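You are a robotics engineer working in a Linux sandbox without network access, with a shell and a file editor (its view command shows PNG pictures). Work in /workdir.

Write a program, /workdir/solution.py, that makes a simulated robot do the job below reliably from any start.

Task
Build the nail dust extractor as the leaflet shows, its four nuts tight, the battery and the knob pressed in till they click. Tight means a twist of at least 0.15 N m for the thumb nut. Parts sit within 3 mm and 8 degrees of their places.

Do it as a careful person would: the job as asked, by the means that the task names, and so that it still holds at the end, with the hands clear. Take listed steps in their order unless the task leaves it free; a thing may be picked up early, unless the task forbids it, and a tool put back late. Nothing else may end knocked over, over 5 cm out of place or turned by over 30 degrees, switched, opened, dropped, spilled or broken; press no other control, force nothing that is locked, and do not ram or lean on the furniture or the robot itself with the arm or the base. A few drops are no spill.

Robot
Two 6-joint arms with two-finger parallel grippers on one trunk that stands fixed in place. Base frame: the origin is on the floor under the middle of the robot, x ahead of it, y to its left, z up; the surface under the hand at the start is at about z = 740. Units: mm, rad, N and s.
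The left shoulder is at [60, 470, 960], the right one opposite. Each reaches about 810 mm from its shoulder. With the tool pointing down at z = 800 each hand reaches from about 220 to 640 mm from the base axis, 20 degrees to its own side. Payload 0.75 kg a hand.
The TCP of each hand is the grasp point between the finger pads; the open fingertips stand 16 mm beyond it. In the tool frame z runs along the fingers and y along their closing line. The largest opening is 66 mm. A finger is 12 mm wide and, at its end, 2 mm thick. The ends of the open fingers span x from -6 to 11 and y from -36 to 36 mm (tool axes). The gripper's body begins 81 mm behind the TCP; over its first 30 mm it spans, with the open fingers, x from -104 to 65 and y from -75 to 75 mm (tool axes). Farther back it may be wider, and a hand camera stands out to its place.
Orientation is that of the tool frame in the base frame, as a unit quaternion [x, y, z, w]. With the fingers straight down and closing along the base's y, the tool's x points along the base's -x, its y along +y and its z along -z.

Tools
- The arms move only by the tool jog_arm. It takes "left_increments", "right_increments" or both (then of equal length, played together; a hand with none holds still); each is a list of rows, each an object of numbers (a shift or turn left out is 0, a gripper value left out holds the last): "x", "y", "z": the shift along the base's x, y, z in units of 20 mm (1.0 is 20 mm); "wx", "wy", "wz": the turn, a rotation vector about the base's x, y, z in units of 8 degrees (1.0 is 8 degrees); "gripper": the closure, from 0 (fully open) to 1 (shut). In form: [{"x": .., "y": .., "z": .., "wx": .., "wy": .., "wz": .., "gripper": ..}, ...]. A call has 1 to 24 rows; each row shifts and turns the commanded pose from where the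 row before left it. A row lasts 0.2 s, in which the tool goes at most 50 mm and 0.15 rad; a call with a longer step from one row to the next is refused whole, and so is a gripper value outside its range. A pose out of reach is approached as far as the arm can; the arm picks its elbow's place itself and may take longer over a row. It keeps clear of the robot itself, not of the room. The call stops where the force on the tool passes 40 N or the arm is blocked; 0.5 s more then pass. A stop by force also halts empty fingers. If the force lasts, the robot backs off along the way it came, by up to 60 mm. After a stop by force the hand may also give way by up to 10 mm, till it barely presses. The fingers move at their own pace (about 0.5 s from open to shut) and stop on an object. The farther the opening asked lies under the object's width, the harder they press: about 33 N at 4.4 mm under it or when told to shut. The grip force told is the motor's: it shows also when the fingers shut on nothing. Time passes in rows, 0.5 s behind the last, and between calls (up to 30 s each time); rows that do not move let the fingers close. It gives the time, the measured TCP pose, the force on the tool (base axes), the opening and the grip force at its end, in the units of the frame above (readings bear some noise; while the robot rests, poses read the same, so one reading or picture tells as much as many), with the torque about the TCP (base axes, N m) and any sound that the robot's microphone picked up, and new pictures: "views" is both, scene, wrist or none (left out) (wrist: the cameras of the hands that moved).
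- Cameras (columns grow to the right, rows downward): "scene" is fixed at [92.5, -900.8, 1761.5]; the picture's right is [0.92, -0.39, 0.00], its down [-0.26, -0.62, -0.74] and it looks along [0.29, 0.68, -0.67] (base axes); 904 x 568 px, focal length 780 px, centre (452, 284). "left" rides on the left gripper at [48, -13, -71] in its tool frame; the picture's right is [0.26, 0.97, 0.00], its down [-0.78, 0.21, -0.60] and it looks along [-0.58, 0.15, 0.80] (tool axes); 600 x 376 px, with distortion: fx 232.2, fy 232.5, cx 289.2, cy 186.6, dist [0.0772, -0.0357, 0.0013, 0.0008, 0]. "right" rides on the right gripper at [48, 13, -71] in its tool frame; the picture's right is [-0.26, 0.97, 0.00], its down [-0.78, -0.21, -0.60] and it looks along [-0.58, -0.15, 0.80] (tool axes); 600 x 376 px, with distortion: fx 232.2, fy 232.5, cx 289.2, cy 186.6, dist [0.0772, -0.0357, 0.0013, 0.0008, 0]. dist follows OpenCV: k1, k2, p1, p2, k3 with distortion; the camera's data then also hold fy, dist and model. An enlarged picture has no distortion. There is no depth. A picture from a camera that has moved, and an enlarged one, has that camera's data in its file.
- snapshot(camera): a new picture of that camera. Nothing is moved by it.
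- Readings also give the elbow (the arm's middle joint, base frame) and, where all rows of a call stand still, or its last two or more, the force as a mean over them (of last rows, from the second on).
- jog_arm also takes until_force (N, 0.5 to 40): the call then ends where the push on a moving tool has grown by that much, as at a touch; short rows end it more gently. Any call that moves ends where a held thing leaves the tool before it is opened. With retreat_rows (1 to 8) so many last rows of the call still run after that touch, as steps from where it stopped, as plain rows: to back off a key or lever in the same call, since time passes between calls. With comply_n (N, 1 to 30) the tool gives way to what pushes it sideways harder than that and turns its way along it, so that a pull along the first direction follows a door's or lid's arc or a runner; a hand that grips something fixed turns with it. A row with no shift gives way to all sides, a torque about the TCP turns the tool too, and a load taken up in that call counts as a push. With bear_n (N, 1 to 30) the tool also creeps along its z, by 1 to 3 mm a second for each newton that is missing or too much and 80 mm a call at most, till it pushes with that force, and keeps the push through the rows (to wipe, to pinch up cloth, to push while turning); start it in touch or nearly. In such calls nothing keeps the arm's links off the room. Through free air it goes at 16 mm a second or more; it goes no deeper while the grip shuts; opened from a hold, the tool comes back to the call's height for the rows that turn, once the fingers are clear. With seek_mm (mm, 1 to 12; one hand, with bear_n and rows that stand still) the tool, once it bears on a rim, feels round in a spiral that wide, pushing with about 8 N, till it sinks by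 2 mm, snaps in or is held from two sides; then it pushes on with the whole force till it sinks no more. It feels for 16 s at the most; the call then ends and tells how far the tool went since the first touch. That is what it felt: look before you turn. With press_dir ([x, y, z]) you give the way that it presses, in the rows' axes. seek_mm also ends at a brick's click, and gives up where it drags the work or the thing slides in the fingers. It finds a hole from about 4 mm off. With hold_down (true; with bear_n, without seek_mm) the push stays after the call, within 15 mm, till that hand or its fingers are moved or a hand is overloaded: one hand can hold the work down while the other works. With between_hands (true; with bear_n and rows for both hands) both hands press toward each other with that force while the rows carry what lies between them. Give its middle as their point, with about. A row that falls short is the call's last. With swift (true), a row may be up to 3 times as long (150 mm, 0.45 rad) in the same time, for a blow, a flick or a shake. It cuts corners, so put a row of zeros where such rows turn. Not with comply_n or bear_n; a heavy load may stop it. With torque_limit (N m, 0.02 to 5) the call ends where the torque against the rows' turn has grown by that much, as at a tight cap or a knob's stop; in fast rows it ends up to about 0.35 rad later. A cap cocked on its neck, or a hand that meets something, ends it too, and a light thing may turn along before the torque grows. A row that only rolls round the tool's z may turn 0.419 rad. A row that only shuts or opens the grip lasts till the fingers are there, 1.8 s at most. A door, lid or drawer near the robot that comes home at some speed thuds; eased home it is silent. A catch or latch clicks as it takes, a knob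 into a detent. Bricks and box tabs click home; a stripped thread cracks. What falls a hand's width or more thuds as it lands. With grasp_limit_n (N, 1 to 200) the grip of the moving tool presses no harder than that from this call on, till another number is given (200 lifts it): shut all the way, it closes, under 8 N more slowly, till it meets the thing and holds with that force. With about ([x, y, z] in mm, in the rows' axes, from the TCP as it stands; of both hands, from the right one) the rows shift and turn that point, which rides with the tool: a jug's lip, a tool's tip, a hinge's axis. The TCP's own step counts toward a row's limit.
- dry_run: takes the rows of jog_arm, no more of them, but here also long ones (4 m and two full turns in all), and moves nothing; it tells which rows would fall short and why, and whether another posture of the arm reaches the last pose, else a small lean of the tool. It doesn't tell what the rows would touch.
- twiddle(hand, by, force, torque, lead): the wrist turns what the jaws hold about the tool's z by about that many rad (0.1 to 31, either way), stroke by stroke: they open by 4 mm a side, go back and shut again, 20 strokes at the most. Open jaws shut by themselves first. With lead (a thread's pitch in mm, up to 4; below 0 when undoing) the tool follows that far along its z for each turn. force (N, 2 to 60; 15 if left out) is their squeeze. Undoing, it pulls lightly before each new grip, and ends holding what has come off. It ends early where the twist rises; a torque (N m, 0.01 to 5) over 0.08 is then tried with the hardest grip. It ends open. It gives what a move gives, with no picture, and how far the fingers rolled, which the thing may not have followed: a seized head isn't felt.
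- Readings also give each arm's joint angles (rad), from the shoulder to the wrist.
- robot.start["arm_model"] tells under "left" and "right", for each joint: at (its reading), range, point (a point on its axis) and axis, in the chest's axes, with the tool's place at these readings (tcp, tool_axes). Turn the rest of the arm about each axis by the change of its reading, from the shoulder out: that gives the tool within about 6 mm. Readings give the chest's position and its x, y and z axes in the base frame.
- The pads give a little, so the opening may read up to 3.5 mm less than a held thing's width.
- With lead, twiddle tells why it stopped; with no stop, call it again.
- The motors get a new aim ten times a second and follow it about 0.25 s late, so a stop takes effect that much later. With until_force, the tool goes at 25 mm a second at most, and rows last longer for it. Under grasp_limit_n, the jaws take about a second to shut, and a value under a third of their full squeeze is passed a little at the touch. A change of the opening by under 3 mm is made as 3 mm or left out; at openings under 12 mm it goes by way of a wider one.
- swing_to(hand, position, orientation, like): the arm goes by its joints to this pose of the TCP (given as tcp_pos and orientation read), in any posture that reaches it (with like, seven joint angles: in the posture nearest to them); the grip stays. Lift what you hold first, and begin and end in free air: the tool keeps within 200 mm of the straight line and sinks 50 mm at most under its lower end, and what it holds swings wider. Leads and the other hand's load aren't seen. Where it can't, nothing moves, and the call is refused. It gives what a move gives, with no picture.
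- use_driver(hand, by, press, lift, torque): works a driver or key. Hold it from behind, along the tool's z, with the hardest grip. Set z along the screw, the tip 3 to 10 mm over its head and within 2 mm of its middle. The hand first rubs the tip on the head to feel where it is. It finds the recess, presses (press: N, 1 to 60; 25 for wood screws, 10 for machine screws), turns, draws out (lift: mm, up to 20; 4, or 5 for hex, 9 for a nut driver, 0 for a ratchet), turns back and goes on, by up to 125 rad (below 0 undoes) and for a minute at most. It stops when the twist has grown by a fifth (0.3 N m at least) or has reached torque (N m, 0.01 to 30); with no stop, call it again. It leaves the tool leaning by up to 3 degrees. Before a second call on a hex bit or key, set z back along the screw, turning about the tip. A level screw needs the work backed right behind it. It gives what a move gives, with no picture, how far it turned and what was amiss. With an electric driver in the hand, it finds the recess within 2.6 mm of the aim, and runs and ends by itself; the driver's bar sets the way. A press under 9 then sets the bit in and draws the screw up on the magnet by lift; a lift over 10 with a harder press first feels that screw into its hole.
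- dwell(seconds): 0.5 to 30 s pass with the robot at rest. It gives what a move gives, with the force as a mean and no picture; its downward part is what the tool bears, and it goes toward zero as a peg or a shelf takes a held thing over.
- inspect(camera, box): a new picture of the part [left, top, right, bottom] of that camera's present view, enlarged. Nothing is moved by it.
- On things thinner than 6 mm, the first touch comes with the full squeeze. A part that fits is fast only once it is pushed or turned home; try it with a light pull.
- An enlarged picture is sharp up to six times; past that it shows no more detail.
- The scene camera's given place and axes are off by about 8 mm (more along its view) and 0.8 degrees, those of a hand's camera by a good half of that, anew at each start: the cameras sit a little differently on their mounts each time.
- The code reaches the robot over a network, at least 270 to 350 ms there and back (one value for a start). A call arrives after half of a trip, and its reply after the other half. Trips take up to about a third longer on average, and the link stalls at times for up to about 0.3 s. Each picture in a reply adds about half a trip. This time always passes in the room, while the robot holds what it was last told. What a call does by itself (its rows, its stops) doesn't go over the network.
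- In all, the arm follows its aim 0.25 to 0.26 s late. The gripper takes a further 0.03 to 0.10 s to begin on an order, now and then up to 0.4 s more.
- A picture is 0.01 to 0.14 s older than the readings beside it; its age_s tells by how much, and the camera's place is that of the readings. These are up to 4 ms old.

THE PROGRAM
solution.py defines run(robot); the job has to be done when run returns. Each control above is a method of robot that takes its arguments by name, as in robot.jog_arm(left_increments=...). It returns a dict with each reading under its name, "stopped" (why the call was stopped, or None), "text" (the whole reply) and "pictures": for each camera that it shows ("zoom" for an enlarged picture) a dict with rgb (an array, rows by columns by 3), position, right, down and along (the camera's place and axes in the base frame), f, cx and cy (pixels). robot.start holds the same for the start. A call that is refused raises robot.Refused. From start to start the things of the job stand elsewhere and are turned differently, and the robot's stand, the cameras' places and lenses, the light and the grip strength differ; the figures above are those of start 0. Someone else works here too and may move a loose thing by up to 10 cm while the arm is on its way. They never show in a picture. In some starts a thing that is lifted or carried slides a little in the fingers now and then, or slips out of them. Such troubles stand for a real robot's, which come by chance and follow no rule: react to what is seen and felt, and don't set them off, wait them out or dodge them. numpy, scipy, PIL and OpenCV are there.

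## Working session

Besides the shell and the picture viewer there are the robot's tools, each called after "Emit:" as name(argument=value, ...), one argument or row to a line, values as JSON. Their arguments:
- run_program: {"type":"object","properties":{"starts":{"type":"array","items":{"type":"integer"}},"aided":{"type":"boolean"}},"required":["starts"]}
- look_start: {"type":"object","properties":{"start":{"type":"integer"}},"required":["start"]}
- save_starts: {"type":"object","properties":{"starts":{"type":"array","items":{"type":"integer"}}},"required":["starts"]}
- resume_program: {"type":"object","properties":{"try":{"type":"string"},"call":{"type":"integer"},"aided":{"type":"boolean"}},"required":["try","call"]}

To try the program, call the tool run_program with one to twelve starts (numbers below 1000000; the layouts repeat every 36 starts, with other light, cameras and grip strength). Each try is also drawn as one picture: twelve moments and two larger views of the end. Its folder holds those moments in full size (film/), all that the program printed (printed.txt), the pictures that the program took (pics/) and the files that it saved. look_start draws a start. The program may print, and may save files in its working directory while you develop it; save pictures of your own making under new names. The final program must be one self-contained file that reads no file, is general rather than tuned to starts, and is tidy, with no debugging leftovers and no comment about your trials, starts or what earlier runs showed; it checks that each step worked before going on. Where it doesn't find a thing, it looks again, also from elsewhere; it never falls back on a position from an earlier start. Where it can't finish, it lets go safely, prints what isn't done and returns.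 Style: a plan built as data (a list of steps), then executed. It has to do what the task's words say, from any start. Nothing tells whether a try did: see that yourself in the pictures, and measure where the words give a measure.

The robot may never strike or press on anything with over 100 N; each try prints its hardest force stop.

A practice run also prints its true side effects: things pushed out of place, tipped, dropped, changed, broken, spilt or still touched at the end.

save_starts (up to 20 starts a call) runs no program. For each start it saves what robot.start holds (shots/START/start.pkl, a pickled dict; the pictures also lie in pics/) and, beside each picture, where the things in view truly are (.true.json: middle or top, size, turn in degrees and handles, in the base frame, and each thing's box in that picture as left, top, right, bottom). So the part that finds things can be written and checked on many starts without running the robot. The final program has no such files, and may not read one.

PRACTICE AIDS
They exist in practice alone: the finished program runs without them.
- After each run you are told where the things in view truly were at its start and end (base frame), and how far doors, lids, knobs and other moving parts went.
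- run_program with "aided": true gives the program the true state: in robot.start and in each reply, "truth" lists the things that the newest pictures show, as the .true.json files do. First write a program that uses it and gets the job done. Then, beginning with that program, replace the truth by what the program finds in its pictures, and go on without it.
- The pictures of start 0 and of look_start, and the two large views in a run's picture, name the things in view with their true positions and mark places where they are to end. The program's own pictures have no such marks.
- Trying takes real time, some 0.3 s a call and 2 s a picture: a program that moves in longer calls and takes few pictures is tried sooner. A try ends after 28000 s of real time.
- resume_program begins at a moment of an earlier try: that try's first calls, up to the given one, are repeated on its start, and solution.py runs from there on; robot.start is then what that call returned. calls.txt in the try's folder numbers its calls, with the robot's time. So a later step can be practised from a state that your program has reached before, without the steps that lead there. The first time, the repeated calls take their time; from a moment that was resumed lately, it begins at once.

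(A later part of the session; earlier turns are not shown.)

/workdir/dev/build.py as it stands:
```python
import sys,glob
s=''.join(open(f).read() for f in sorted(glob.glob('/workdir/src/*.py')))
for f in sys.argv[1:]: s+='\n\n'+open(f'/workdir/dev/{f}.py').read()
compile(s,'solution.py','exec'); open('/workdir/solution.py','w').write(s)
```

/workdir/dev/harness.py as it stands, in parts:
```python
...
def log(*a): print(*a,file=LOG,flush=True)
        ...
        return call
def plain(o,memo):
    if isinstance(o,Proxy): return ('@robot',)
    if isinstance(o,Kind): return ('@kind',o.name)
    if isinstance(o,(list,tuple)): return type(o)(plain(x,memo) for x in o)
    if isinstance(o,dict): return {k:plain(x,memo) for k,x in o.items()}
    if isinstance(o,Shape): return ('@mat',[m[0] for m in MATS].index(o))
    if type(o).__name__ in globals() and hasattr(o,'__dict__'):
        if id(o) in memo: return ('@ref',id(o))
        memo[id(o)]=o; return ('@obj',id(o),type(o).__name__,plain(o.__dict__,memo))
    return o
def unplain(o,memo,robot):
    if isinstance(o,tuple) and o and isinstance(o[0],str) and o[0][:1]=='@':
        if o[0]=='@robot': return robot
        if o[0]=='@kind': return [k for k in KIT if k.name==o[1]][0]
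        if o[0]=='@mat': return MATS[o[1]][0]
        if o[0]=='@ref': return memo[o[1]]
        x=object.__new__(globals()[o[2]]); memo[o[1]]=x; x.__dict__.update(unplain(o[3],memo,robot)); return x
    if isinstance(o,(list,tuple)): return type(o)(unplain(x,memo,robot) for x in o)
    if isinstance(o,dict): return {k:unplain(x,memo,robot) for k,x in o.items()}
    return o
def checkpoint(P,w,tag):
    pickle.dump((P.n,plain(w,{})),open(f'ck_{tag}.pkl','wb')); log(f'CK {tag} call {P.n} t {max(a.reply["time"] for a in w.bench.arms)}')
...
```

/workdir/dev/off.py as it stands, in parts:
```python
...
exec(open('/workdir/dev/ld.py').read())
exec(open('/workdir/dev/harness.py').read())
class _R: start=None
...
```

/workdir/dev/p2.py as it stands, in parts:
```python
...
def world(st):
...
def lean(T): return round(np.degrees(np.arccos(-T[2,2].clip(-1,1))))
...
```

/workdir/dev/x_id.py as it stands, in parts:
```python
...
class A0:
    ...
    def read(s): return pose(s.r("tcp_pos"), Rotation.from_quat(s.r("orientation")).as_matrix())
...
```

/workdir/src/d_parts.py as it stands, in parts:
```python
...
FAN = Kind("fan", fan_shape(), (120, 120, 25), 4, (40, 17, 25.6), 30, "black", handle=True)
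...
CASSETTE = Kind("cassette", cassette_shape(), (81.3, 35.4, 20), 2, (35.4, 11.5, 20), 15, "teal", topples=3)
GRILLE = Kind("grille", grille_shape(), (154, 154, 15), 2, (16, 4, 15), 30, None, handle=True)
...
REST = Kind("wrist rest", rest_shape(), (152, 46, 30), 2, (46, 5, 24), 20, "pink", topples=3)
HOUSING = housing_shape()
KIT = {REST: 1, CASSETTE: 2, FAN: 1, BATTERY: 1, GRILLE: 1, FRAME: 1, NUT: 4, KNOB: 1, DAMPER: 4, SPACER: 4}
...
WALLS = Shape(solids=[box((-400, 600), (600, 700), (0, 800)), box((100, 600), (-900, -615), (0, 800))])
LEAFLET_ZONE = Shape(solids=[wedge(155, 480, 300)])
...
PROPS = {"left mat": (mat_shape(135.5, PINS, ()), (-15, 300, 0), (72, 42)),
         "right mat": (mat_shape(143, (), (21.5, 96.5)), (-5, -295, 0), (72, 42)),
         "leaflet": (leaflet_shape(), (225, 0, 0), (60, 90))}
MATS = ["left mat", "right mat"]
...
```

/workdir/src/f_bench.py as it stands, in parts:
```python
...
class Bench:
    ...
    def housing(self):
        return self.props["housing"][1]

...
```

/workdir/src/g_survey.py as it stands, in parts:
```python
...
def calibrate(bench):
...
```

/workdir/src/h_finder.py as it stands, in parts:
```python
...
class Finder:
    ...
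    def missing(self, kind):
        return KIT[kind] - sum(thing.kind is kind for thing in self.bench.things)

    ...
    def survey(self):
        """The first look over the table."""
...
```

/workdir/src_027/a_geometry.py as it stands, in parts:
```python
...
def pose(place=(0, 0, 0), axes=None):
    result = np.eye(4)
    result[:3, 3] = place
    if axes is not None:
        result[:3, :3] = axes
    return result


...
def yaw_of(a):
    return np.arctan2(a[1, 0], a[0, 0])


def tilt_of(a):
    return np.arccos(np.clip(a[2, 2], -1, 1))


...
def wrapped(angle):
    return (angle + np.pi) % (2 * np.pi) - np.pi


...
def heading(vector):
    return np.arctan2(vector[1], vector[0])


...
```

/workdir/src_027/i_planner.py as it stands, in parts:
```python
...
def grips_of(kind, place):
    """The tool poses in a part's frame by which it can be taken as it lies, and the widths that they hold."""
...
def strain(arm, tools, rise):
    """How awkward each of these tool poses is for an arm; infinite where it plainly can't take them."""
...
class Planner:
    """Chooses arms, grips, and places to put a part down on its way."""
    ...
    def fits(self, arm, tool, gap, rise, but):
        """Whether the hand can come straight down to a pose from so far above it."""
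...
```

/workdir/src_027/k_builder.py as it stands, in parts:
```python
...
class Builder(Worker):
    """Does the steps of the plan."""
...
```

```bash
cd /workdir && cat dev/ld.py | head -12; cat dev/a9.py; (time python dev/p2.py 0 10 19 22 25 26 28) 2>&1 | tail -12
```

```text
import pickle,cv2,numpy as np,sys,glob
for f in sorted(glob.glob('/workdir/src/*.py')): exec(compile(open(f).read(),f,'exec'))
sys.path.insert(0,'/workdir/dev')
from plot import grid as tile, plot
np.set_printoptions(suppress=True,precision=2,linewidth=200)
def toview(d):
    p=dict(rgb=d['rgb'],f=d['f'][0],fy=d['f'][1],cx=d['c'][0]+.5,cy=d['c'][1]+.5)
    if d['lens'] is not None: p['dist']=d['lens']
    v=View(p,d['pose']); v.tool=d.get('tool')
    if v.tool is not None: v.covers=[(solid, v.tool @ pose([0, side * d['gap'] / 2, 0]), 1.0) for side in (1, -1) for solid in FINGERS[side]]
    return v
def rect(v,P,hx,hy,s=4,step=10,gamma=1):
exec(open('/workdir/dev/a7.py').read().split('for run,')[0])
w=old('027_start1'); b=w.bench
if not os.path.exists('props1.pkl'):
    V=views_of('027_start1',w,78,140); pickle.dump({n:P for n,(s,P) in find_props(b,V)},open('props1.pkl','wb'))
b.props.update({n:(PROPS[n][0],P) for n,P in pickle.load(open('props1.pkl','rb')).items()})
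spot=np.array([617,87,752.])
for arm in b.arms:
    for r in (-.6,-.3,0,.3,.6):
        T=b.aimed(arm,spot,180,0,0,r,r); v=View(arm.lens,arm.camera(T)); print(arm.side,r,v.project(spot),unit(v.eye-spot)*100)
t=time.time()
arm,tool=b.vantage(spot,180); e=arm.camera(tool)[:3,3]; print(arm.side,e-spot,tool[:3,2],time.time()-t)
arm,tool=b.vantage(spot-[0,0,6],180,[e],[arm]); print(arm.side,arm.camera(tool)[:3,3]-spot,tool[:3,2],time.time()-t)
th=Thing(DAMPER,flat([620,88,740])); b.things=[t for t in b.things if t.kind is not DAMPER]+[th]

grips,wd=grips_of(DAMPER,th.pose); arm=b.arms[0]; T=th.pose@grips; c=strain(arm,T,40); skin=hand_skin(22)
R=[]
for t,cc in zip(T,c):
    if np.isfinite(cc):
        ok=[arm.posture(raised(t,h)) is not None for h in (0,40,-12)]
        pts=carry(t,skin); need=np.clip(0.07*(16-skin[:,2])-3,-3,8)
        m=b.room(pts,[th],12,-100)-np.maximum(need+2,1); g=(pts[:,2]-TABLE-need-8*(skin[:,2]<-20))
        R.append((min(m.min(),g.min()),cc,ok,t[:3,2],t[:3,0],skin[m.argmin()],m.min(),g.min()))
for r in sorted(R,key=lambda r:-r[0])[:25]: print('%.1f %.1f'%r[:2],*r[2:6],'%.1f %.1f'%r[6:])
0 [511. 155.] cR5/5>L0/0 cFAIL[ 172. -446.] gFAIL[  55. -222.] 4s
10 [502.  -3.] dL0/0>R20/20 fFAIL[  9. 498.] sL0/0>R5/5 sL5/5>R20/20 fL40/40 16s
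19 [513.  45.] cR0/0>L25/25 cR0/0>L25/25 wFAIL[-106. -427.] 5s
22 [468.  94.] cR0/0>L5/5 cFAIL[ 210. -286.] wR0/0>L5/5 4s
25 [487.   3.] dFAIL[156.  65.] cR5/5>L10/10 cFAIL[ 207. -464.] nR0/0>L10/10 wFAIL[ -28. -444.] 8s
26 [517.   9.] cR0/0>L15/15 nR0/0>L15/15 wFAIL[-123. -350.] 7s
28 [510. 150.] cR0/0>L0/0 cFAIL[ 160. -512.] gFAIL[  42. -223.] wR0/0>L15/15 4s

real	0m48.864s
user	0m59.554s
sys	0m1.751s
```

```bash
cd /workdir && cat > dev/p3.py <<'E'
exec(open('/workdir/dev/p2.py').read().split("if __name__")[0])
for st,k in ((0,CASSETTE),(0,GRILLE),(10,FAN),(19,REST),(22,CASSETTE),(25,CASSETTE),(25,REST),(26,REST),(28,CASSETTE),(28,GRILLE)):
    b=world(st)
    for th in b.things:
        if th.kind is k:
            g,w=grips_of(k,th.pose); T=th.pose@g; P=Planner(b)
            out=[]
            for arm in b.arms:
                c=strain(arm,T,40); ok=[i for i in np.argsort(c)[:np.isfinite(c).sum()] if P.fits(arm,T[i],w[i]+7,40,[th])]
                out.append((arm.side,round(float(np.linalg.norm((th.middle-arm.chain.shoulder)[:2]))),int(np.isfinite(c).sum()),len(ok),[lean(T[i]) for i in ok][:3]))
            rel=np.degrees(wrapped(yaw_of(th.pose)-heading(th.middle-b.arms[1].chain.shoulder)))
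            print(st,k.name,th.pose[:3,3].round(),'yaw %.0f rel %.0f'%(np.degrees(yaw_of(th.pose)),rel),out, 'H',b.housing[:2,3].round(),round(np.degrees(yaw_of(b.housing))))
E
python dev/p3.py; cat dev/lay.py | head -30
```

```text
0 cassette [ 494. -249.  748.] yaw -152 rel -179 [('left', 840, 0, 0, []), ('right', 487, 32, 10, [0, 5, 5])] H [486. 181.] 1
0 cassette [ 683. -291.  745.] yaw -54 rel -70 [('left', 984, 0, 0, []), ('right', 648, 0, 0, [])] H [486. 181.] 1
0 grille [566. -67. 756.] yaw 2 rel -37 [('left', 738, 6, 0, []), ('right', 647, 97, 76, [20, 20, 25])] H [486. 181.] 1
10 fan [511. 495. 746.] yaw 102 rel 37 [('left', 452, 451, 225, [0, 0, 0]), ('right', 1065, 0, 0, [])] H [526. -30.] 178
19 wrist rest [ 407. -382.  748.] yaw -87 rel -101 [('left', 920, 0, 0, []), ('right', 358, 38, 38, [0, 5, 0])] H [489.  72.] -2
22 cassette [ 474. -317.  748.] yaw -32 rel -52 [('left', 889, 0, 0, []), ('right', 441, 38, 34, [0, 5, 5])] H [442. 119.] 3
22 cassette [ 678. -192.  740.] yaw 107 rel 83 [('left', 906, 0, 0, []), ('right', 678, 0, 0, [])] H [442. 119.] 3
25 cassette [ 396. -353.  748.] yaw 27 rel 8 [('left', 889, 0, 0, []), ('right', 356, 38, 12, [0, 5, 5])] H [463.  30.] -2
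25 cassette [ 694. -461.  740.] yaw -101 rel -102 [('left', 1126, 0, 0, []), ('right', 634, 0, 0, [])] H [463.  30.] -2
25 wrist rest [ 459. -441.  746.] yaw 7 rel 3 [('left', 995, 0, 0, []), ('right', 400, 38, 12, [0, 5, 5])] H [463.  30.] -2
26 wrist rest [ 394. -341.  748.] yaw -90 rel -111 [('left', 877, 0, 0, []), ('right', 358, 38, 38, [0, 5, 5])] H [492.  35.] 0
28 cassette [ 539. -356.  740.] yaw 77 rel 64 [('left', 955, 0, 0, []), ('right', 492, 38, 37, [0, 5, 5])] H [485. 176.] 0
28 cassette [ 670. -362.  740.] yaw 113 rel 103 [('left', 1032, 0, 0, []), ('right', 619, 0, 0, [])] H [485. 176.] 0
28 grille [552. -73. 756.] yaw 0 rel -39 [('left', 733, 9, 0, []), ('right', 632, 126, 93, [20, 20, 15])] H [485. 176.] 0
import json,numpy as np,cv2,pickle,collections
S=collections.defaultdict(list)
for i in range(36):
    T={}
    for c in ('scene','left','right'):
        for t in json.load(open(f'shots/{i}/pics/000_{c}.true.json'))['things']:
            T[(t['name'],tuple(t['centre']))]=t
    d=pickle.load(open(f'shots/{i}/start.pkl','rb'))
    h=[t for t in T.values() if 'housing' in t['name']][0]
    p=d['pictures']['scene']
    print(i,len(T),h['centre'],h['yaw'],'cam',p['position'].round(),round(p['f']),'|',d['pictures']['left']['f'],d['pictures']['left']['cx'],d['pictures']['left']['cy'],d['pictures']['right']['f'], d['chest position'], d['arm_model']['left']['point'][1], d['left_tcp_pos'],d['right_tcp_pos'])
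    for t in T.values(): S[t['name']].append(t['centre']+[t['yaw'],t['tilt']]+t['size']+t['foot_top_z']+[i])
np.set_printoptions(suppress=True,linewidth=200)
for n,v in S.items():
    v=np.array(v); print(n,len(v)); print('  min',v.min(0)); print('  max',v.max(0))
    if n in('filter cassette','wrist rest','extractor fan','filter frame','extractor grille'): print('  yaw',v[:,3].astype(int).tolist()); print('  tilt',v[:,4].astype(int).tolist())
    else: print('  tilt',[(int(a[-1]),int(a[4])) for a in v if a[4]>0])
pickle.dump(dict(S),open('out/S.pkl','wb'))
im=np.full((700,1500,3),255,np.uint8)
col={'fan damper':(255,0,0),'frame spacer':(0,200,200),'thumb nut':(0,80,200),'extractor fan':(0,0,0),'filter frame':(128,128,128),'filter cassette':(128,160,0),'extractor grille':(0,200,0),'wrist rest':(200,100,255),'extractor housing':(0,0,255)}
for n,v in S.items():
    for a in v: cv2.circle(im,(int(800-a[1]),int(850-a[0])),4,col.get(n,(255,0,255)),-1)
for x in range(200,900,100): cv2.line(im,(0,850-x),(1500,850-x),(200,200,200)); cv2.putText(im,str(x),(0,850-x),0,.5,(0,0,0))
for y in range(-700,900,100): cv2.line(im,(800-y,0),(800-y,700),(200,200,200)); cv2.putText(im,str(y),(800-y,690),0,.5,(0,0,0))
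cv2.imwrite('out/lay.png',im)
```

```bash
cd /workdir && python - <<'E'
s=open('dev/harness.py').read()
s=s.replace("""    if isinstance(o,Shape): return ('@mat',[m[0] for m in MATS].index(o))""","""    if isinstance(o,Shape): return ('@shape',[n for n,x in SHAPES.items() if x is o][0])""")
s=s.replace("""        if o[0]=='@mat': return MATS[o[1]][0]""","""        if o[0]=='@shape': return SHAPES[o[1]]
        if o[0]=='@mat': return None""")
s=s.replace("def plain(o,memo):","SHAPES=dict(housing=HOUSING,walls=WALLS,zone=LEAFLET_ZONE,**{n:p[0] for n,p in PROPS.items()})\ndef plain(o,memo):")
open('dev/harness.py','w').write(s)
E
cat > dev/x_sv.py <<'E'
def wrap(cls,name,before=None,after=None):
    f=getattr(cls,name)
    def g(self,*a,**k):
        if before: before(self,*a,**k)
        r=f(self,*a,**k)
        if after: after(self,r,*a,**k)
        return r
    setattr(cls,name,g)
T0=time.time()
wrap(Finder,'examine',None,lambda s,r,spot,kinds: log(' EX',PX.n,spot,[k.name for k in kinds],r and (r.kind.name,r.pose[:3,3],'tilt %.0f'%np.degrees(tilt_of(r.pose)))))
wrap(Finder,'search',lambda s,kinds,near,reach,h: log('SEARCH',PX.n,[k.name for k in kinds if s.missing(k)],reach))
def main(P):
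    w=Builder(P); calibrate(w.bench); log('calibrated',P.n,'real %.0f cpu %.0f'%(time.time()-T0,time.process_time()),np.round(w.bench.calibration.misfits))
    w.finder.survey(); checkpoint(P,w,'00'); b=w.bench
    log('real %.0f cpu %.0f'%(time.time()-T0,time.process_time()))
    for n,(s,p) in b.props.items(): log(n,p[:3,3]-b.middle,'%.0f'%np.degrees(yaw_of(p)))
    print('missing',[k.name for k in KIT if w.finder.missing(k)],'real %.0f'%(time.time()-T0))
E
python dev/build.py harness x_sv
```

```text
(no output)
```

Emit:
run_program(
  starts=[0,1,3,7,10,16,19,22,25,26,27,28],
)

```text
start 0: the program ran to its end; ended at 697 s after 269 calls; force stops 0; side effects: none; picture: runs/028_start0/film.png
truly, at the start (base frame, mm): extractor housing middle [511.0, 155.0, 784.0], turned -89.0 degrees; fan damper middle [341.0, 471.0, 745.0], turned 39.0 degrees; frame spacer middle [684.0, 294.0, 745.0], turned -134.0 degrees; fan damper middle [413.0, 342.0, 753.0], turned -103.0 degrees; frame spacer middle [642.0, 302.0, 745.0], turned -24.0 degrees; fan damper middle [346.0, 161.0, 745.0], turned 131.0 degrees; frame spacer middle [424.0, 544.0, 753.0], turned -102.0 degrees; fan damper middle [370.0, 283.0, 745.0], turned 19.0 degrees; frame spacer middle [482.0, 359.0, 753.0], turned -69.0 degrees; extractor fan middle [538.0, 620.0, 760.0], turned -126.0 degrees; filter frame middle [563.0, 406.0, 759.0], turned -90.0 degrees; filter cassette middle [494.0, -249.0, 758.0], turned 118.0 degrees; filter cassette middle [683.0, -291.0, 755.0], turned -144.0 degrees; extractor grille middle [566.0, -67.0, 763.0], turned -88.0 degrees; wrist rest middle [355.0, -106.0, 761.0], turned -101.0 degrees; thumb nut middle [445.0, -18.0, 755.0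], turned 148.0 degrees
truly, at the end (base frame, mm): extractor housing middle [511.0, 155.0, 784.0], turned -89.0 degrees; fan damper middle [341.0, 471.0, 745.0], turned 39.0 degrees; frame spacer middle [684.0, 294.0, 745.0], turned -134.0 degrees; fan damper middle [413.0, 342.0, 753.0], turned -103.0 degrees; frame spacer middle [642.0, 302.0, 745.0], turned -24.0 degrees; fan damper middle [346.0, 161.0, 745.0], turned 131.0 degrees; fan damper middle [370.0, 283.0, 745.0], turned 19.0 degrees; frame spacer middle [482.0, 359.0, 753.0], turned -69.0 degrees; extractor fan middle [538.0, 620.0, 760.0], turned -126.0 degrees; filter frame middle [563.0, 406.0, 759.0], turned -90.0 degrees; filter cassette middle [494.0, -249.0, 758.0], turned 118.0 degrees; filter cassette middle [683.0, -291.0, 755.0], turned -144.0 degrees; extractor grille middle [566.0, -67.0, 763.0], turned -88.0 degrees; wrist rest middle [355.0, -106.0, 761.0], turned -101.0 degrees; thumb nut middle [445.0, -18.0, 755.0], turned 148.0 degrees; thumb nut middle [370.0, 56.0, 747.0], turned -100.0 degrees
missing [] real 618

start 1: the program ran to its end; ended at 615 s after 243 calls; force stops 0; side effects: none; picture: runs/028_start1/film.png
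truly, at the start (base frame, mm): extractor housing middle [460.0, 0.0, 784.0], turned -90.0 degrees; fan damper middle [345.0, 295.0, 753.0], turned 14.0 degrees; fan damper middle [442.0, 131.0, 745.0], turned -18.0 degrees; frame spacer middle [331.0, 230.0, 753.0], turned -68.0 degrees; frame spacer middle [316.0, -93.0, 745.0], turned 125.0 degrees; fan damper middle [285.0, 53.0, 745.0], turned 179.0 degrees; frame spacer middle [278.0, 320.0, 745.0], turned 174.0 degrees; extractor fan middle [502.0, 357.0, 760.0], turned -90.0 degrees; filter frame middle [502.0, 213.0, 759.0], turned -90.0 degrees; filter cassette middle [599.0, -377.0, 757.0], turned 95.0 degrees; filter cassette middle [517.0, -519.0, 750.0], turned 105.0 degrees; extractor grille middle [502.0, -223.0, 763.0], turned -90.0 degrees; wrist rest middle [334.0, -447.0, 760.0], turned 10.0 degrees; thumb nut middle [290.0, 100.0, 747.0], turned -83.0 degrees; thumb nut middle [618.0, -102.0, 747.0], turned -64.0 degrees; thumb nut middle [323.0, -269.0, 755.0], turned 77.0 degrees
truly, at the end (base frame, mm): extractor housing middle [460.0, 0.0, 784.0], turned -90.0 degrees; fan damper middle [345.0, 295.0, 753.0], turned 14.0 degrees; frame spacer middle [521.0, 486.0, 745.0], turned 115.0 degrees; fan damper middle [442.0, 131.0, 745.0], turned -18.0 degrees; frame spacer middle [331.0, 230.0, 753.0], turned -68.0 degrees; frame spacer middle [316.0, -93.0, 745.0], turned 125.0 degrees; fan damper middle [285.0, 53.0, 745.0], turned 179.0 degrees; frame spacer middle [278.0, 320.0, 745.0], turned 174.0 degrees; extractor fan middle [502.0, 357.0, 760.0], turned -90.0 degrees; filter frame middle [502.0, 213.0, 759.0], turned -90.0 degrees; filter cassette middle [599.0, -377.0, 757.0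], turned 95.0 degrees; filter cassette middle [517.0, -519.0, 750.0], turned 105.0 degrees; extractor grille middle [502.0, -223.0, 763.0], turned -90.0 degrees; wrist rest middle [334.0, -447.0, 760.0], turned 10.0 degrees; thumb nut middle [290.0, 100.0, 747.0], turned -83.0 degrees; thumb nut middle [618.0, -102.0, 747.0], turned -64.0 degrees
missing [] real 581

start 3: the program ran to its end; ended at 601 s after 237 calls; force stops 0; side effects: none; picture: runs/028_start3/film.png
truly, at the start (base frame, mm): extractor housing middle [460.0, 50.0, 784.0], turned -90.0 degrees; fan damper middle [328.0, 175.0, 745.0], turned 109.0 degrees; frame spacer middle [294.0, 521.0, 745.0], turned -44.0 degrees; fan damper middle [378.0, 351.0, 753.0], turned -157.0 degrees; frame spacer middle [594.0, 389.0, 745.0], turned -103.0 degrees; fan damper middle [632.0, 117.0, 745.0], turned 80.0 degrees; frame spacer middle [289.0, 71.0, 745.0], turned 72.0 degrees; fan damper middle [328.0, 514.0, 745.0], turned 172.0 degrees; frame spacer middle [292.0, 145.0, 745.0], turned -89.0 degrees; extractor fan middle [441.0, 520.0, 758.0], turned 31.0 degrees; filter frame middle [570.0, 240.0, 759.0], turned -8.0 degrees; filter cassette middle [560.0, -442.0, 750.0], turned 98.0 degrees; filter cassette middle [707.0, -266.0, 750.0], turned 117.0 degrees; extractor grille middle [502.0, -173.0, 763.0], turned -90.0 degrees; wrist rest middle [362.0, -253.0, 763.0], turned 93.0 degrees; thumb nut middle [300.0, 106.0, 747.0], turned 95.0 degrees
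truly, at the end (base frame, mm): extractor housing middle [460.0, 50.0, 784.0], turned -90.0 degrees; frame spacer middle [294.0, 521.0, 745.0], turned -44.0 degrees; fan damper middle [378.0, 351.0, 753.0], turned -157.0 degrees; frame spacer middle [594.0, 389.0, 745.0], turned -103.0 degrees; fan damper middle [632.0, 117.0, 745.0], turned 80.0 degrees; frame spacer middle [289.0, 71.0, 745.0], turned 72.0 degrees; fan damper middle [328.0, 514.0, 745.0], turned 172.0 degrees; extractor fan middle [441.0, 520.0, 758.0], turned 31.0 degrees; filter frame middle [570.0, 240.0, 759.0], turned -8.0 degrees; filter cassette middle [560.0, -442.0, 750.0], turned 98.0 degrees; filter cassette middle [707.0, -266.0, 750.0], turned 117.0 degrees; extractor grille middle [502.0, -173.0, 763.0], turned -90.0 degrees; wrist rest middle [362.0, -253.0, 763.0], turned 93.0 degrees; thumb nut middle [300.0, 106.0, 747.0], turned 95.0 degrees; thumb nut middle [281.0, -7.0, 747.0], turned -70.0 degrees; thumb nut middle [277.0, -301.0, 747.0], turned -163.0 degrees
missing [] real 532

start 7: the program ran to its end; ended at 572 s after 234 calls; force stops 0; side effects: none; picture: runs/028_start7/film.png
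truly, at the start (base frame, mm): extractor housing middle [460.0, 0.0, 784.0], turned -90.0 degrees; fan damper middle [586.0, 190.0, 747.0], turned 92.0 degrees; frame spacer middle [375.0, 270.0, 753.0], turned 168.0 degrees; fan damper middle [480.0, 427.0, 753.0], turned -137.0 degrees; frame spacer middle [262.0, 419.0, 745.0], turned 93.0 degrees; fan damper middle [370.0, 153.0, 753.0], turned -71.0 degrees; frame spacer middle [314.0, 213.0, 753.0], turned -81.0 degrees; fan damper middle [275.0, 373.0, 745.0], turned -41.0 degrees; frame spacer middle [375.0, 501.0, 745.0], turned 141.0 degrees; extractor fan middle [539.0, 337.0, 760.0], turned -3.0 degrees; filter frame middle [495.0, 189.0, 759.0], turned -178.0 degrees; filter cassette middle [486.0, -486.0, 750.0], turned -124.0 degrees; filter cassette middle [574.0, -462.0, 755.0], turned 160.0 degrees; extractor grille middle [502.0, -223.0, 763.0], turned -90.0 degrees; wrist rest middle [346.0, -427.0, 763.0], turned 66.0 degrees; thumb nut middle [607.0, -76.0, 747.0], turned 176.0 degrees
truly, at the end (base frame, mm): extractor housing middle [460.0, 0.0, 784.0], turned -90.0 degrees; fan damper middle [586.0, 190.0, 747.0], turned 92.0 degrees; frame spacer middle [375.0, 270.0, 753.0], turned 168.0 degrees; frame spacer middle [262.0, 419.0, 745.0], turned 93.0 degrees; frame spacer middle [314.0, 213.0, 753.0], turned -81.0 degrees; fan damper middle [275.0, 373.0, 745.0], turned -41.0 degrees; extractor fan middle [539.0, 337.0, 760.0], turned -3.0 degrees; filter frame middle [495.0, 189.0, 759.0], turned -178.0 degrees; filter cassette middle [486.0, -486.0, 750.0], turned -124.0 degrees; filter cassette middle [574.0, -462.0, 755.0], turned 160.0 degrees; extractor grille middle [502.0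, -223.0, 763.0], turned -90.0 degrees; wrist rest middle [346.0, -427.0, 763.0], turned 66.0 degrees; thumb nut middle [607.0, -76.0, 747.0], turned 176.0 degrees; thumb nut middle [706.0, -321.0, 747.0], turned -96.0 degrees; thumb nut middle [309.0, -55.0, 747.0], turned 73.0 degrees; thumb nut middle [275.0, -318.0, 747.0], turned 171.0 degrees
missing [] real 569

start 10: the program ran to its end; ended at 867 s after 356 calls; force stops 0; side effects: none; picture: runs/028_start10/film.png
truly, at the start (base frame, mm): extractor housing middle [502.0, -3.0, 784.0], turned 88.0 degrees; fan damper middle [259.0, 323.0, 745.0], turned -173.0 degrees; frame spacer middle [264.0, 248.0, 745.0], turned -110.0 degrees; fan damper middle [293.0, 317.0, 745.0], turned -172.0 degrees; frame spacer middle [277.0, 443.0, 745.0], turned 27.0 degrees; fan damper middle [394.0, 287.0, 753.0], turned 61.0 degrees; frame spacer middle [369.0, 447.0, 753.0], turned 8.0 degrees; fan damper middle [326.0, 53.0, 745.0], turned 13.0 degrees; frame spacer middle [282.0, 404.0, 745.0], turned 75.0 degrees; extractor fan middle [511.0, 495.0, 758.0], turned 12.0 degrees; filter frame middle [531.0, 244.0, 759.0], turned -85.0 degrees; filter cassette middle [481.0, -496.0, 750.0], turned 54.0 degrees; filter cassette middle [615.0, -390.0, 755.0], turned -97.0 degrees; extractor grille middle [502.0, -223.0, 763.0], turned -90.0 degrees; wrist rest middle [344.0, -341.0, 763.0], turned -90.0 degrees; thumb nut middle [290.0, -116.0, 747.0], turned -155.0 degrees
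truly, at the end (base frame, mm): extractor housing middle [502.0, -3.0, 784.0], turned 88.0 degrees; fan damper middle [259.0, 323.0, 745.0], turned -173.0 degrees; fan damper middle [293.0, 317.0, 745.0], turned -172.0 degrees; frame spacer middle [277.0, 443.0, 745.0], turned 27.0 degrees; fan damper middle [394.0, 287.0, 753.0], turned 61.0 degrees; fan damper middle [326.0, 53.0, 745.0], turned 13.0 degrees; frame spacer middle [282.0, 404.0, 745.0], turned 75.0 degrees; extractor fan middle [511.0, 495.0, 758.0], turned 12.0 degrees; filter frame middle [531.0, 244.0, 759.0], turned -85.0 degrees; filter cassette middle [481.0, -496.0, 750.0], turned 54.0 degrees; filter cassette middle [615.0, -390.0, 755.0], turned -97.0 degrees; extractor grille middle [502.0, -223.0, 763.0], turned -90.0 degrees; wrist rest middle [344.0, -341.0, 763.0], turned -90.0 degrees; thumb nut middle [290.0, -116.0, 747.0], turned -155.0 degrees; thumb nut middle [296.0, -471.0, 747.0], turned -121.0 degrees; thumb nut middle [269.0, -415.0, 747.0], turned -120.0 degrees
missing [] real 668

start 16: the program ran to its end; ended at 602 s after 243 calls; force stops 0; side effects: none; picture: runs/028_start16/film.png
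truly, at the start (base frame, mm): extractor housing middle [505.0, 48.0, 784.0], turned -85.0 degrees; fan damper middle [471.0, 527.0, 745.0], turned 102.0 degrees; frame spacer middle [369.0, 543.0, 745.0], turned -163.0 degrees; fan damper middle [342.0, 104.0, 745.0], turned 93.0 degrees; frame spacer middle [428.0, 328.0, 753.0], turned -178.0 degrees; fan damper middle [664.0, 120.0, 745.0], turned 25.0 degrees; frame spacer middle [371.0, 254.0, 753.0], turned -179.0 degrees; fan damper middle [340.0, 167.0, 745.0], turned -22.0 degrees; frame spacer middle [348.0, -16.0, 745.0], turned 78.0 degrees; extractor fan middle [608.0, 467.0, 760.0], turned -80.0 degrees; filter frame middle [552.0, 263.0, 759.0], turned -90.0 degrees; filter cassette middle [653.0, -292.0, 757.0], turned -72.0 degrees; filter cassette middle [652.0, -443.0, 750.0], turned 77.0 degrees; extractor grille middle [552.0, -173.0, 763.0], turned -90.0 degrees; wrist rest middle [394.0, -291.0, 763.0], turned -90.0 degrees; thumb nut middle [434.0, -170.0, 755.0], turned 88.0 degrees
truly, at the end (base frame, mm): extractor housing middle [505.0, 48.0, 784.0], turned -85.0 degrees; fan damper middle [471.0, 527.0, 745.0], turned 102.0 degrees; frame spacer middle [369.0, 543.0, 745.0], turned -163.0 degrees; fan damper middle [342.0, 104.0, 745.0], turned 93.0 degrees; frame spacer middle [428.0, 328.0, 753.0], turned -178.0 degrees; fan damper middle [664.0, 120.0, 745.0], turned 25.0 degrees; frame spacer middle [371.0, 254.0, 753.0], turned -179.0 degrees; fan damper middle [340.0, 167.0, 745.0], turned -22.0 degrees; frame spacer middle [348.0, -16.0, 745.0], turned 78.0 degrees; extractor fan middle [608.0, 467.0, 760.0], turned -80.0 degrees; filter frame middle [552.0, 263.0, 759.0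], turned -90.0 degrees; filter cassette middle [653.0, -292.0, 757.0], turned -72.0 degrees; filter cassette middle [652.0, -443.0, 750.0], turned 77.0 degrees; extractor grille middle [552.0, -173.0, 763.0], turned -90.0 degrees; wrist rest middle [394.0, -291.0, 763.0], turned -90.0 degrees; thumb nut middle [434.0, -170.0, 755.0], turned 88.0 degrees
missing [] real 587

start 19: the program ran to its end; ended at 1285 s after 527 calls; force stops 0; side effects: none; picture: runs/028_start19/film.png
truly, at the start (base frame, mm): extractor housing middle [513.0, 45.0, 784.0], turned -92.0 degrees; fan damper middle [369.0, 354.0, 745.0], turned 73.0 degrees; frame spacer middle [405.0, 240.0, 753.0], turned -33.0 degrees; frame spacer middle [555.0, 460.0, 753.0], turned 142.0 degrees; fan damper middle [448.0, 313.0, 753.0], turned 100.0 degrees; frame spacer middle [436.0, 479.0, 753.0], turned -28.0 degrees; fan damper middle [343.0, 322.0, 745.0], turned 6.0 degrees; frame spacer middle [329.0, 409.0, 745.0], turned -70.0 degrees; extractor fan middle [700.0, 467.0, 760.0], turned 155.0 degrees; filter frame middle [600.0, 282.0, 759.0], turned 4.0 degrees; filter cassette middle [392.0, -150.0, 758.0], turned -55.0 degrees; filter cassette middle [579.0, -498.0, 750.0], turned -8.0 degrees; extractor grille middle [552.0, -173.0, 763.0], turned -90.0 degrees; wrist rest middle [407.0, -382.0, 763.0], turned -87.0 degrees; thumb nut middle [355.0, -55.0, 747.0], turned 4.0 degrees; thumb nut middle [326.0, 25.0, 747.0], turned 131.0 degrees
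truly, at the end (base frame, mm): extractor housing middle [513.0, 45.0, 784.0], turned -92.0 degrees; fan damper middle [369.0, 354.0, 745.0], turned 73.0 degrees; frame spacer middle [405.0, 240.0, 753.0], turned -33.0 degrees; fan damper middle [524.0, 522.0, 749.0], turned -158.0 degrees; frame spacer middle [555.0, 460.0, 753.0], turned 142.0 degrees; fan damper middle [448.0, 313.0, 753.0], turned 100.0 degrees; frame spacer middle [436.0, 479.0, 753.0], turned -28.0 degrees; fan damper middle [343.0, 322.0, 745.0], turned 6.0 degrees; frame spacer middle [329.0, 409.0, 745.0], turned -70.0 degrees; extractor fan middle [700.0, 467.0, 760.0], turned 155.0 degrees; filter frame middle [600.0, 282.0, 759.0], turned 4.0 degrees; filter cassette middle [392.0, -150.0, 758.0], turned -55.0 degrees; filter cassette middle [579.0, -498.0, 750.0], turned -8.0 degrees; extractor grille middle [552.0, -173.0, 763.0], turned -90.0 degrees; wrist rest middle [407.0, -382.0, 763.0], turned -87.0 degrees; thumb nut middle [355.0, -55.0, 747.0], turned 4.0 degrees
missing ['damper'] real 791

start 22: the program ran to its end; ended at 581 s after 243 calls; force stops 0; side effects: none; picture: runs/028_start22/film.png
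truly, at the start (base frame, mm): extractor housing middle [468.0, 94.0, 784.0], turned -87.0 degrees; fan damper middle [597.0, 458.0, 753.0], turned 0.0 degrees; frame spacer middle [367.0, 272.0, 753.0], turned -98.0 degrees; fan damper middle [286.0, 126.0, 745.0], turned 71.0 degrees; frame spacer middle [283.0, 374.0, 745.0], turned -13.0 degrees; fan damper middle [401.0, 314.0, 753.0], turned 117.0 degrees; frame spacer middle [271.0, 327.0, 745.0], turned 165.0 degrees; fan damper middle [306.0, 339.0, 745.0], turned -66.0 degrees; frame spacer middle [272.0, -30.0, 745.0], turned 19.0 degrees; extractor fan middle [390.0, 578.0, 757.0], turned -13.0 degrees; filter frame middle [570.0, 297.0, 759.0], turned -4.0 degrees; filter cassette middle [474.0, -317.0, 758.0], turned -122.0 degrees; filter cassette middle [678.0, -192.0, 750.0], turned 17.0 degrees; extractor grille middle [502.0, -123.0, 763.0], turned -90.0 degrees; wrist rest middle [344.0, -241.0, 763.0], turned -90.0 degrees; thumb nut middle [301.0, 11.0, 747.0], turned -72.0 degrees
truly, at the end (base frame, mm): extractor housing middle [468.0, 94.0, 784.0], turned -87.0 degrees; frame spacer middle [367.0, 272.0, 753.0], turned -98.0 degrees; fan damper middle [286.0, 126.0, 745.0], turned 71.0 degrees; frame spacer middle [283.0, 374.0, 745.0], turned -13.0 degrees; fan damper middle [401.0, 314.0, 753.0], turned 117.0 degrees; frame spacer middle [271.0, 327.0, 745.0], turned 165.0 degrees; fan damper middle [306.0, 339.0, 745.0], turned -66.0 degrees; frame spacer middle [272.0, -30.0, 745.0], turned 19.0 degrees; extractor fan middle [390.0, 578.0, 757.0], turned -13.0 degrees; filter frame middle [570.0, 297.0, 759.0], turned -4.0 degrees; filter cassette middle [474.0, -317.0, 758.0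], turned -122.0 degrees; filter cassette middle [678.0, -192.0, 750.0], turned 17.0 degrees; extractor grille middle [502.0, -123.0, 763.0], turned -90.0 degrees; wrist rest middle [344.0, -241.0, 763.0], turned -90.0 degrees; thumb nut middle [301.0, 11.0, 747.0], turned -72.0 degrees; thumb nut middle [388.0, -97.0, 755.0], turned 39.0 degrees
missing [] real 562

start 25: the program ran to its end; ended at 651 s after 264 calls; force stops 0; side effects: none; picture: runs/028_start25/film.png
truly, at the start (base frame, mm): extractor housing middle [487.0, 3.0, 784.0], turned -92.0 degrees; fan damper middle [373.0, 474.0, 745.0], turned -108.0 degrees; frame spacer middle [391.0, 270.0, 753.0], turned 154.0 degrees; fan damper middle [668.0, 167.0, 745.0], turned 32.0 degrees; frame spacer middle [343.0, 14.0, 745.0], turned 6.0 degrees; fan damper middle [643.0, 68.0, 745.0], turned -101.0 degrees; frame spacer middle [417.0, 385.0, 753.0], turned -77.0 degrees; fan damper middle [309.0, 217.0, 745.0], turned 25.0 degrees; frame spacer middle [441.0, 493.0, 745.0], turned -51.0 degrees; extractor fan middle [546.0, 388.0, 760.0], turned 94.0 degrees; filter frame middle [552.0, 213.0, 759.0], turned -90.0 degrees; filter cassette middle [396.0, -353.0, 758.0], turned -63.0 degrees; filter cassette middle [694.0, -461.0, 750.0], turned 169.0 degrees; extractor grille middle [552.0, -223.0, 763.0], turned -90.0 degrees; wrist rest middle [459.0, -441.0, 761.0], turned 7.0 degrees; thumb nut middle [328.0, -248.0, 747.0], turned -125.0 degrees
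truly, at the end (base frame, mm): extractor housing middle [487.0, 3.0, 784.0], turned -92.0 degrees; frame spacer middle [391.0, 270.0, 753.0], turned 154.0 degrees; fan damper middle [668.0, 167.0, 745.0], turned 32.0 degrees; frame spacer middle [343.0, 14.0, 745.0], turned 6.0 degrees; fan damper middle [643.0, 68.0, 745.0], turned -101.0 degrees; frame spacer middle [441.0, 493.0, 745.0], turned -51.0 degrees; extractor fan middle [546.0, 388.0, 760.0], turned 94.0 degrees; filter frame middle [552.0, 213.0, 759.0], turned -90.0 degrees; filter cassette middle [396.0, -353.0, 758.0], turned -63.0 degrees; filter cassette middle [694.0, -461.0, 750.0], turned 169.0 degrees; extractor grille middle [552.0, -223.0, 763.0], turned -90.0 degrees; wrist rest middle [459.0, -441.0, 761.0], turned 7.0 degrees; thumb nut middle [328.0, -248.0, 747.0], turned -125.0 degrees; thumb nut middle [336.0, -43.0, 747.0], turned -116.0 degrees; thumb nut middle [318.0, -198.0, 747.0], turned 140.0 degrees; thumb nut middle [719.0, -333.0, 747.0], turned -137.0 degrees
missing [] real 620

start 26: the program ran to its end; ended at 1265 s after 543 calls; force stops 0; side effects: none; picture: runs/028_start26/film.png
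truly, at the start (base frame, mm): extractor housing middle [517.0, 9.0, 784.0], turned -90.0 degrees; fan damper middle [315.0, 345.0, 745.0], turned 13.0 degrees; frame spacer middle [330.0, 204.0, 745.0], turned -180.0 degrees; fan damper middle [446.0, 211.0, 753.0], turned 45.0 degrees; frame spacer middle [389.0, 468.0, 745.0], turned 69.0 degrees; fan damper middle [449.0, 475.0, 745.0], turned -129.0 degrees; frame spacer middle [338.0, -67.0, 745.0], turned -6.0 degrees; fan damper middle [322.0, 448.0, 745.0], turned -138.0 degrees; frame spacer middle [373.0, -62.0, 745.0], turned 128.0 degrees; extractor fan middle [592.0, 407.0, 760.0], turned -167.0 degrees; filter frame middle [596.0, 229.0, 759.0], turned 47.0 degrees; filter cassette middle [325.0, -236.0, 750.0], turned -11.0 degrees; filter cassette middle [634.0, -379.0, 758.0], turned 8.0 degrees; extractor grille middle [552.0, -223.0, 763.0], turned -90.0 degrees; wrist rest middle [394.0, -341.0, 763.0], turned -90.0 degrees; thumb nut middle [571.0, -453.0, 747.0], turned -160.0 degrees
truly, at the end (base frame, mm): extractor housing middle [517.0, 9.0, 784.0], turned -90.0 degrees; fan damper middle [315.0, 345.0, 745.0], turned 13.0 degrees; frame spacer middle [330.0, 204.0, 745.0], turned -180.0 degrees; fan damper middle [449.0, 475.0, 745.0], turned -129.0 degrees; frame spacer middle [338.0, -67.0, 745.0], turned -6.0 degrees; fan damper middle [322.0, 448.0, 745.0], turned -138.0 degrees; frame spacer middle [373.0, -62.0, 745.0], turned 128.0 degrees; extractor fan middle [592.0, 407.0, 760.0], turned -167.0 degrees; filter frame middle [596.0, 229.0, 759.0], turned 47.0 degrees; filter cassette middle [325.0, -236.0, 750.0], turned -11.0 degrees; filter cassette middle [634.0,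 -379.0, 758.0], turned 8.0 degrees; extractor grille middle [552.0, -223.0, 763.0], turned -90.0 degrees; wrist rest middle [394.0, -341.0, 763.0], turned -90.0 degrees; thumb nut middle [571.0, -453.0, 747.0], turned -160.0 degrees; thumb nut middle [480.0, -489.0, 747.0], turned 89.0 degrees; thumb nut middle [393.0, -145.0, 755.0], turned -157.0 degrees
missing ['spacer'] real 809

start 27: the program ran to its end; ended at 620 s after 246 calls; force stops 0; side effects: none; picture: runs/028_start27/film.png
truly, at the start (base frame, mm): extractor housing middle [472.0, -9.0, 784.0], turned -93.0 degrees; fan damper middle [290.0, 288.0, 745.0], turned 158.0 degrees; frame spacer middle [386.0, 216.0, 753.0], turned -9.0 degrees; fan damper middle [420.0, 375.0, 753.0], turned -118.0 degrees; frame spacer middle [281.0, 479.0, 745.0], turned 64.0 degrees; fan damper middle [278.0, 353.0, 745.0], turned 99.0 degrees; frame spacer middle [632.0, 79.0, 745.0], turned 135.0 degrees; fan damper middle [268.0, -130.0, 745.0], turned -166.0 degrees; frame spacer middle [319.0, 228.0, 745.0], turned -142.0 degrees; extractor fan middle [584.0, 404.0, 760.0], turned 34.0 degrees; filter frame middle [542.0, 231.0, 759.0], turned -91.0 degrees; filter cassette middle [718.0, -404.0, 750.0], turned 120.0 degrees; filter cassette middle [420.0, -514.0, 750.0], turned 27.0 degrees; extractor grille middle [502.0, -223.0, 763.0], turned -90.0 degrees; wrist rest middle [344.0, -341.0, 763.0], turned -90.0 degrees; thumb nut middle [265.0, 126.0, 747.0], turned -161.0 degrees
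truly, at the end (base frame, mm): extractor housing middle [472.0, -9.0, 784.0], turned -93.0 degrees; fan damper middle [290.0, 288.0, 745.0], turned 158.0 degrees; frame spacer middle [386.0, 216.0, 753.0], turned -9.0 degrees; fan damper middle [420.0, 375.0, 753.0], turned -118.0 degrees; frame spacer middle [632.0, 79.0, 745.0], turned 135.0 degrees; fan damper middle [268.0, -130.0, 745.0], turned -166.0 degrees; frame spacer middle [319.0, 228.0, 745.0], turned -142.0 degrees; extractor fan middle [584.0, 404.0, 760.0], turned 34.0 degrees; filter frame middle [542.0, 231.0, 759.0], turned -91.0 degrees; filter cassette middle [718.0, -404.0, 750.0], turned 120.0 degrees; filter cassette middle [420.0, -514.0, 750.0], turned 27.0 degrees; extractor grille middle [502.0, -223.0, 763.0], turned -90.0 degrees; wrist rest middle [344.0, -341.0, 763.0], turned -90.0 degrees; thumb nut middle [265.0, 126.0, 747.0], turned -161.0 degrees; thumb nut middle [311.0, -91.0, 747.0], turned -68.0 degrees; thumb nut middle [277.0, -314.0, 747.0], turned -79.0 degrees
missing [] real 582

start 28: the program ran to its end; ended at 674 s after 265 calls; force stops 0; side effects: none; picture: runs/028_start28/film.png
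truly, at the start (base frame, mm): extractor housing middle [510.0, 150.0, 784.0], turned -90.0 degrees; fan damper middle [373.0, 258.0, 745.0], turned -130.0 degrees; frame spacer middle [666.0, 296.0, 745.0], turned 2.0 degrees; fan damper middle [458.0, 587.0, 753.0], turned 99.0 degrees; frame spacer middle [310.0, 286.0, 745.0], turned -37.0 degrees; fan damper middle [389.0, 452.0, 753.0], turned 110.0 degrees; frame spacer middle [315.0, 153.0, 745.0], turned -47.0 degrees; fan damper middle [334.0, 378.0, 745.0], turned -22.0 degrees; frame spacer middle [338.0, 430.0, 745.0], turned 55.0 degrees; extractor fan middle [660.0, 518.0, 759.0], turned 8.0 degrees; filter frame middle [555.0, 374.0, 759.0], turned -91.0 degrees; filter cassette middle [539.0, -356.0, 750.0], turned -13.0 degrees; filter cassette middle [670.0, -362.0, 750.0], turned 23.0 degrees; extractor grille middle [552.0, -73.0, 763.0], turned -90.0 degrees; wrist rest middle [394.0, -191.0, 763.0], turned -90.0 degrees; thumb nut middle [333.0, -89.0, 747.0], turned 152.0 degrees
truly, at the end (base frame, mm): extractor housing middle [510.0, 150.0, 784.0], turned -90.0 degrees; fan damper middle [373.0, 258.0, 745.0], turned -130.0 degrees; frame spacer middle [666.0, 296.0, 745.0], turned 2.0 degrees; fan damper middle [458.0, 587.0, 753.0], turned 99.0 degrees; frame spacer middle [310.0, 286.0, 745.0], turned -37.0 degrees; frame spacer middle [315.0, 153.0, 745.0], turned -47.0 degrees; fan damper middle [334.0, 378.0, 745.0], turned -22.0 degrees; frame spacer middle [338.0, 430.0, 745.0], turned 55.0 degrees; extractor fan middle [660.0, 518.0, 759.0], turned 8.0 degrees; filter frame middle [555.0, 374.0, 759.0], turned -91.0 degrees; filter cassette middle [539.0, -356.0, 750.0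], turned -13.0 degrees; filter cassette middle [670.0, -362.0, 750.0], turned 23.0 degrees; extractor grille middle [552.0, -73.0, 763.0], turned -90.0 degrees; wrist rest middle [394.0, -191.0, 763.0], turned -90.0 degrees; thumb nut middle [333.0, -89.0, 747.0], turned 152.0 degrees; thumb nut middle [362.0, 142.0, 747.0], turned -86.0 degrees
missing [] real 601
```

```bash
cd /workdir && for s in 0 1 3 7 10 16 19 22 25 26 27 28; do echo "== $s $(grep -c . runs/028_start$s/calls.txt) pics $(ls runs/028_start$s/pics/*.png | wc -l) EX $(grep -c EX runs/028_start$s/log.txt) None $(grep -c None runs/028_start$s/log.txt)"; grep -E "calibrated|^real|SEARCH.*\['|mat|leaflet" runs/028_start$s/log.txt | cut -c1-120 | tr '\n' '|'; echo; done; head -30 runs/028_start1/calls.txt; nproc
```

```text
== 0 269 pics 128 EX 20 None 0
calibrated 63 real 87 cpu 15 [  1.   2.  13.   7.   5.   6. 103.  17.  14.   7.   2.   3.   1.   2.   7.   2.  11.   9. |real 618 cpu 96|leaflet [237.1  26.8   0. ] -0|left mat [ -3.9 322.9   0. ] 1|right mat [  11.  -283.9    0. ] 3|
== 1 243 pics 121 EX 21 None 1
calibrated 61 real 90 cpu 16 [1. 2. 1. 0. 0. 2. 1. 1. 1. 0. 1. 1. 1. 0. 2. 2. 2. 2. 1.]|real 581 cpu 92|leaflet [223. -60.   0.] 1|left mat [ -8.7 285.3   0. ] -0|right mat [ -13.7 -285.1    0. ] -0|
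== 3 237 pics 116 EX 20 None 0
calibrated 63 real 91 cpu 15 [2. 2. 2. 1. 2. 1. 2. 1. 1. 1. 5. 7. 5. 5. 1. 3. 7. 8. 1.]|real 532 cpu 85|leaflet [229.4  17.    0. ] 4|left mat [-12.4 286.5   0. ] 1|right mat [  -7.7 -285.2    0. ] 1|
== 7 234 pics 117 EX 22 None 2
calibrated 61 real 91 cpu 15 [0. 8. 1. 1. 2. 0. 1. 2. 1. 0. 5. 2. 3. 3. 1. 8. 2. 4. 4.]|real 569 cpu 91|leaflet [215.3 -33.9   0. ] -2|left mat [-16.7 287.9   0. ] 1|right mat [ -14. -350.    0.] -1|
== 10 356 pics 171 EX 24 None 1
calibrated 62 real 85 cpu 14 [ 1.  3.  8. 14.  1.  1.  2.  3.  3.  2.  2.  2.  2.  1.  1.  1.  1.  2. 11.]|SEARCH 259 ['spacer'] 700|real 668 cpu 99|leaflet [161.4  38.4   0. ] 4|left mat [-33.2 314.1   0. ] 6|right mat [ -51.2 -281.7    0. ] 0|
== 16 243 pics 118 EX 22 None 2
calibrated 63 real 91 cpu 15 [ 1.  2.  1.  3.  2.  0.  2.  4.  1.  1.  3.  3.  5.  1. 13.  1.  1.  4.  6.]|real 587 cpu 89|leaflet [229.7 -39.4   0. ] -6|left mat [ -2.3 288.    0. ] -0|right mat [  -5.6 -283.1    0. ] -0|
== 19 527 pics 235 EX 23 None 4
calibrated 75 real 105 cpu 18 [ 0.  1. 24.  1.  3.  1.  0.  1.  6.  2.  1.  1.  2.  1.  1.  4.  4.  1.  3.]|SEARCH 299 ['damper'] 700|SEARCH 418 ['damper'] 700|real 791 cpu 121|leaflet [216.9  72.6   0. ] -0|left mat [ 34.1 322.1   0. ] -6|right mat [ -13. -280.    0.] 1|
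== 22 243 pics 118 EX 20 None 0
calibrated 63 real 88 cpu 15 [ 3.  6.  3.  1.  6. 11.  4. 10.  5.  2.  6.  9.  2.  5.  5.  5.  2.  3.  2.]|real 562 cpu 89|leaflet [221.8  54.7   0. ] -7|left mat [ -6.2 293.7   0. ] -0|right mat [ -15.4 -278.9    0. ] 0|
== 25 264 pics 129 EX 22 None 2
calibrated 62 real 86 cpu 14 [1. 0. 1. 2. 1. 2. 2. 1. 1. 7. 0. 1. 3. 3. 1. 1. 2. 1. 2.]|real 620 cpu 98|leaflet [240.3 -29.    0. ] 6|left mat [ 14.2 283.5   0. ] -0|right mat [  10.7 -286.7    0. ] -1|
== 26 543 pics 251 EX 29 None 5
calibrated 62 real 88 cpu 14 [ 8. 12.  4.  7.  1. 11. 10.  3.  7.  7.  2.  4.  9. 22.  2.  6.  7.  4.  3.]|SEARCH 290 ['damper', 'spacer'] 700|SEARCH 409 ['spacer'] 700|real 809 cpu 126|leaflet [225.1 -52.1   0. ] 9|left mat [-24.9 270.9   0. ] 1|right mat [ -18.7 -295.4    0. ] -0|
== 27 246 pics 123 EX 20 None 0
calibrated 73 real 105 cpu 18 [ 6.  4.  2.  2.  2.  1.  6.  4.  2.  3.  7.  8.  1.  9.  7.  8. 17. 23. 26.]|real 582 cpu 89|leaflet [223.2  -5.3   0. ] 9|left mat [ 13.9 313.7   0. ] -0|right mat [ -21.7 -274.9    0. ] 1|
== 28 265 pics 126 EX 20 None 0
calibrated 63 real 91 cpu 15 [0. 7. 3. 2. 6. 4. 3. 1. 3. 1. 1. 1. 2. 1. 1. 1. 1. 2. 1.]|real 601 cpu 98|leaflet [207.4  11.    0. ] 3|left mat [ -6.  297.8   0. ] -1|right mat [ -10.2 -283.3    0. ] 0|
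1 1.4 s swing_to
2 2.5 s swing_to
3 6.0 s jog_arm
4 7.5 s jog_arm
5 7.8 s snapshot
6 14.2 s jog_arm
7 14.6 s snapshot
8 15.9 s inspect
9 21.0 s jog_arm
10 21.4 s snapshot
11 22.7 s inspect
12 26.8 s jog_arm
13 27.2 s snapshot
14 27.9 s inspect
15 30.8 s jog_arm
16 31.1 s snapshot
17 31.8 s inspect
18 36.1 s jog_arm
19 36.5 s snapshot
20 37.1 s inspect
21 38.7 s jog_arm
22 39.0 s snapshot
23 39.7 s inspect
24 45.7 s jog_arm
25 47.2 s jog_arm
26 47.5 s snapshot
27 48.2 s inspect
28 51.4 s jog_arm
29 51.7 s snapshot
30 52.4 s inspect
2
```

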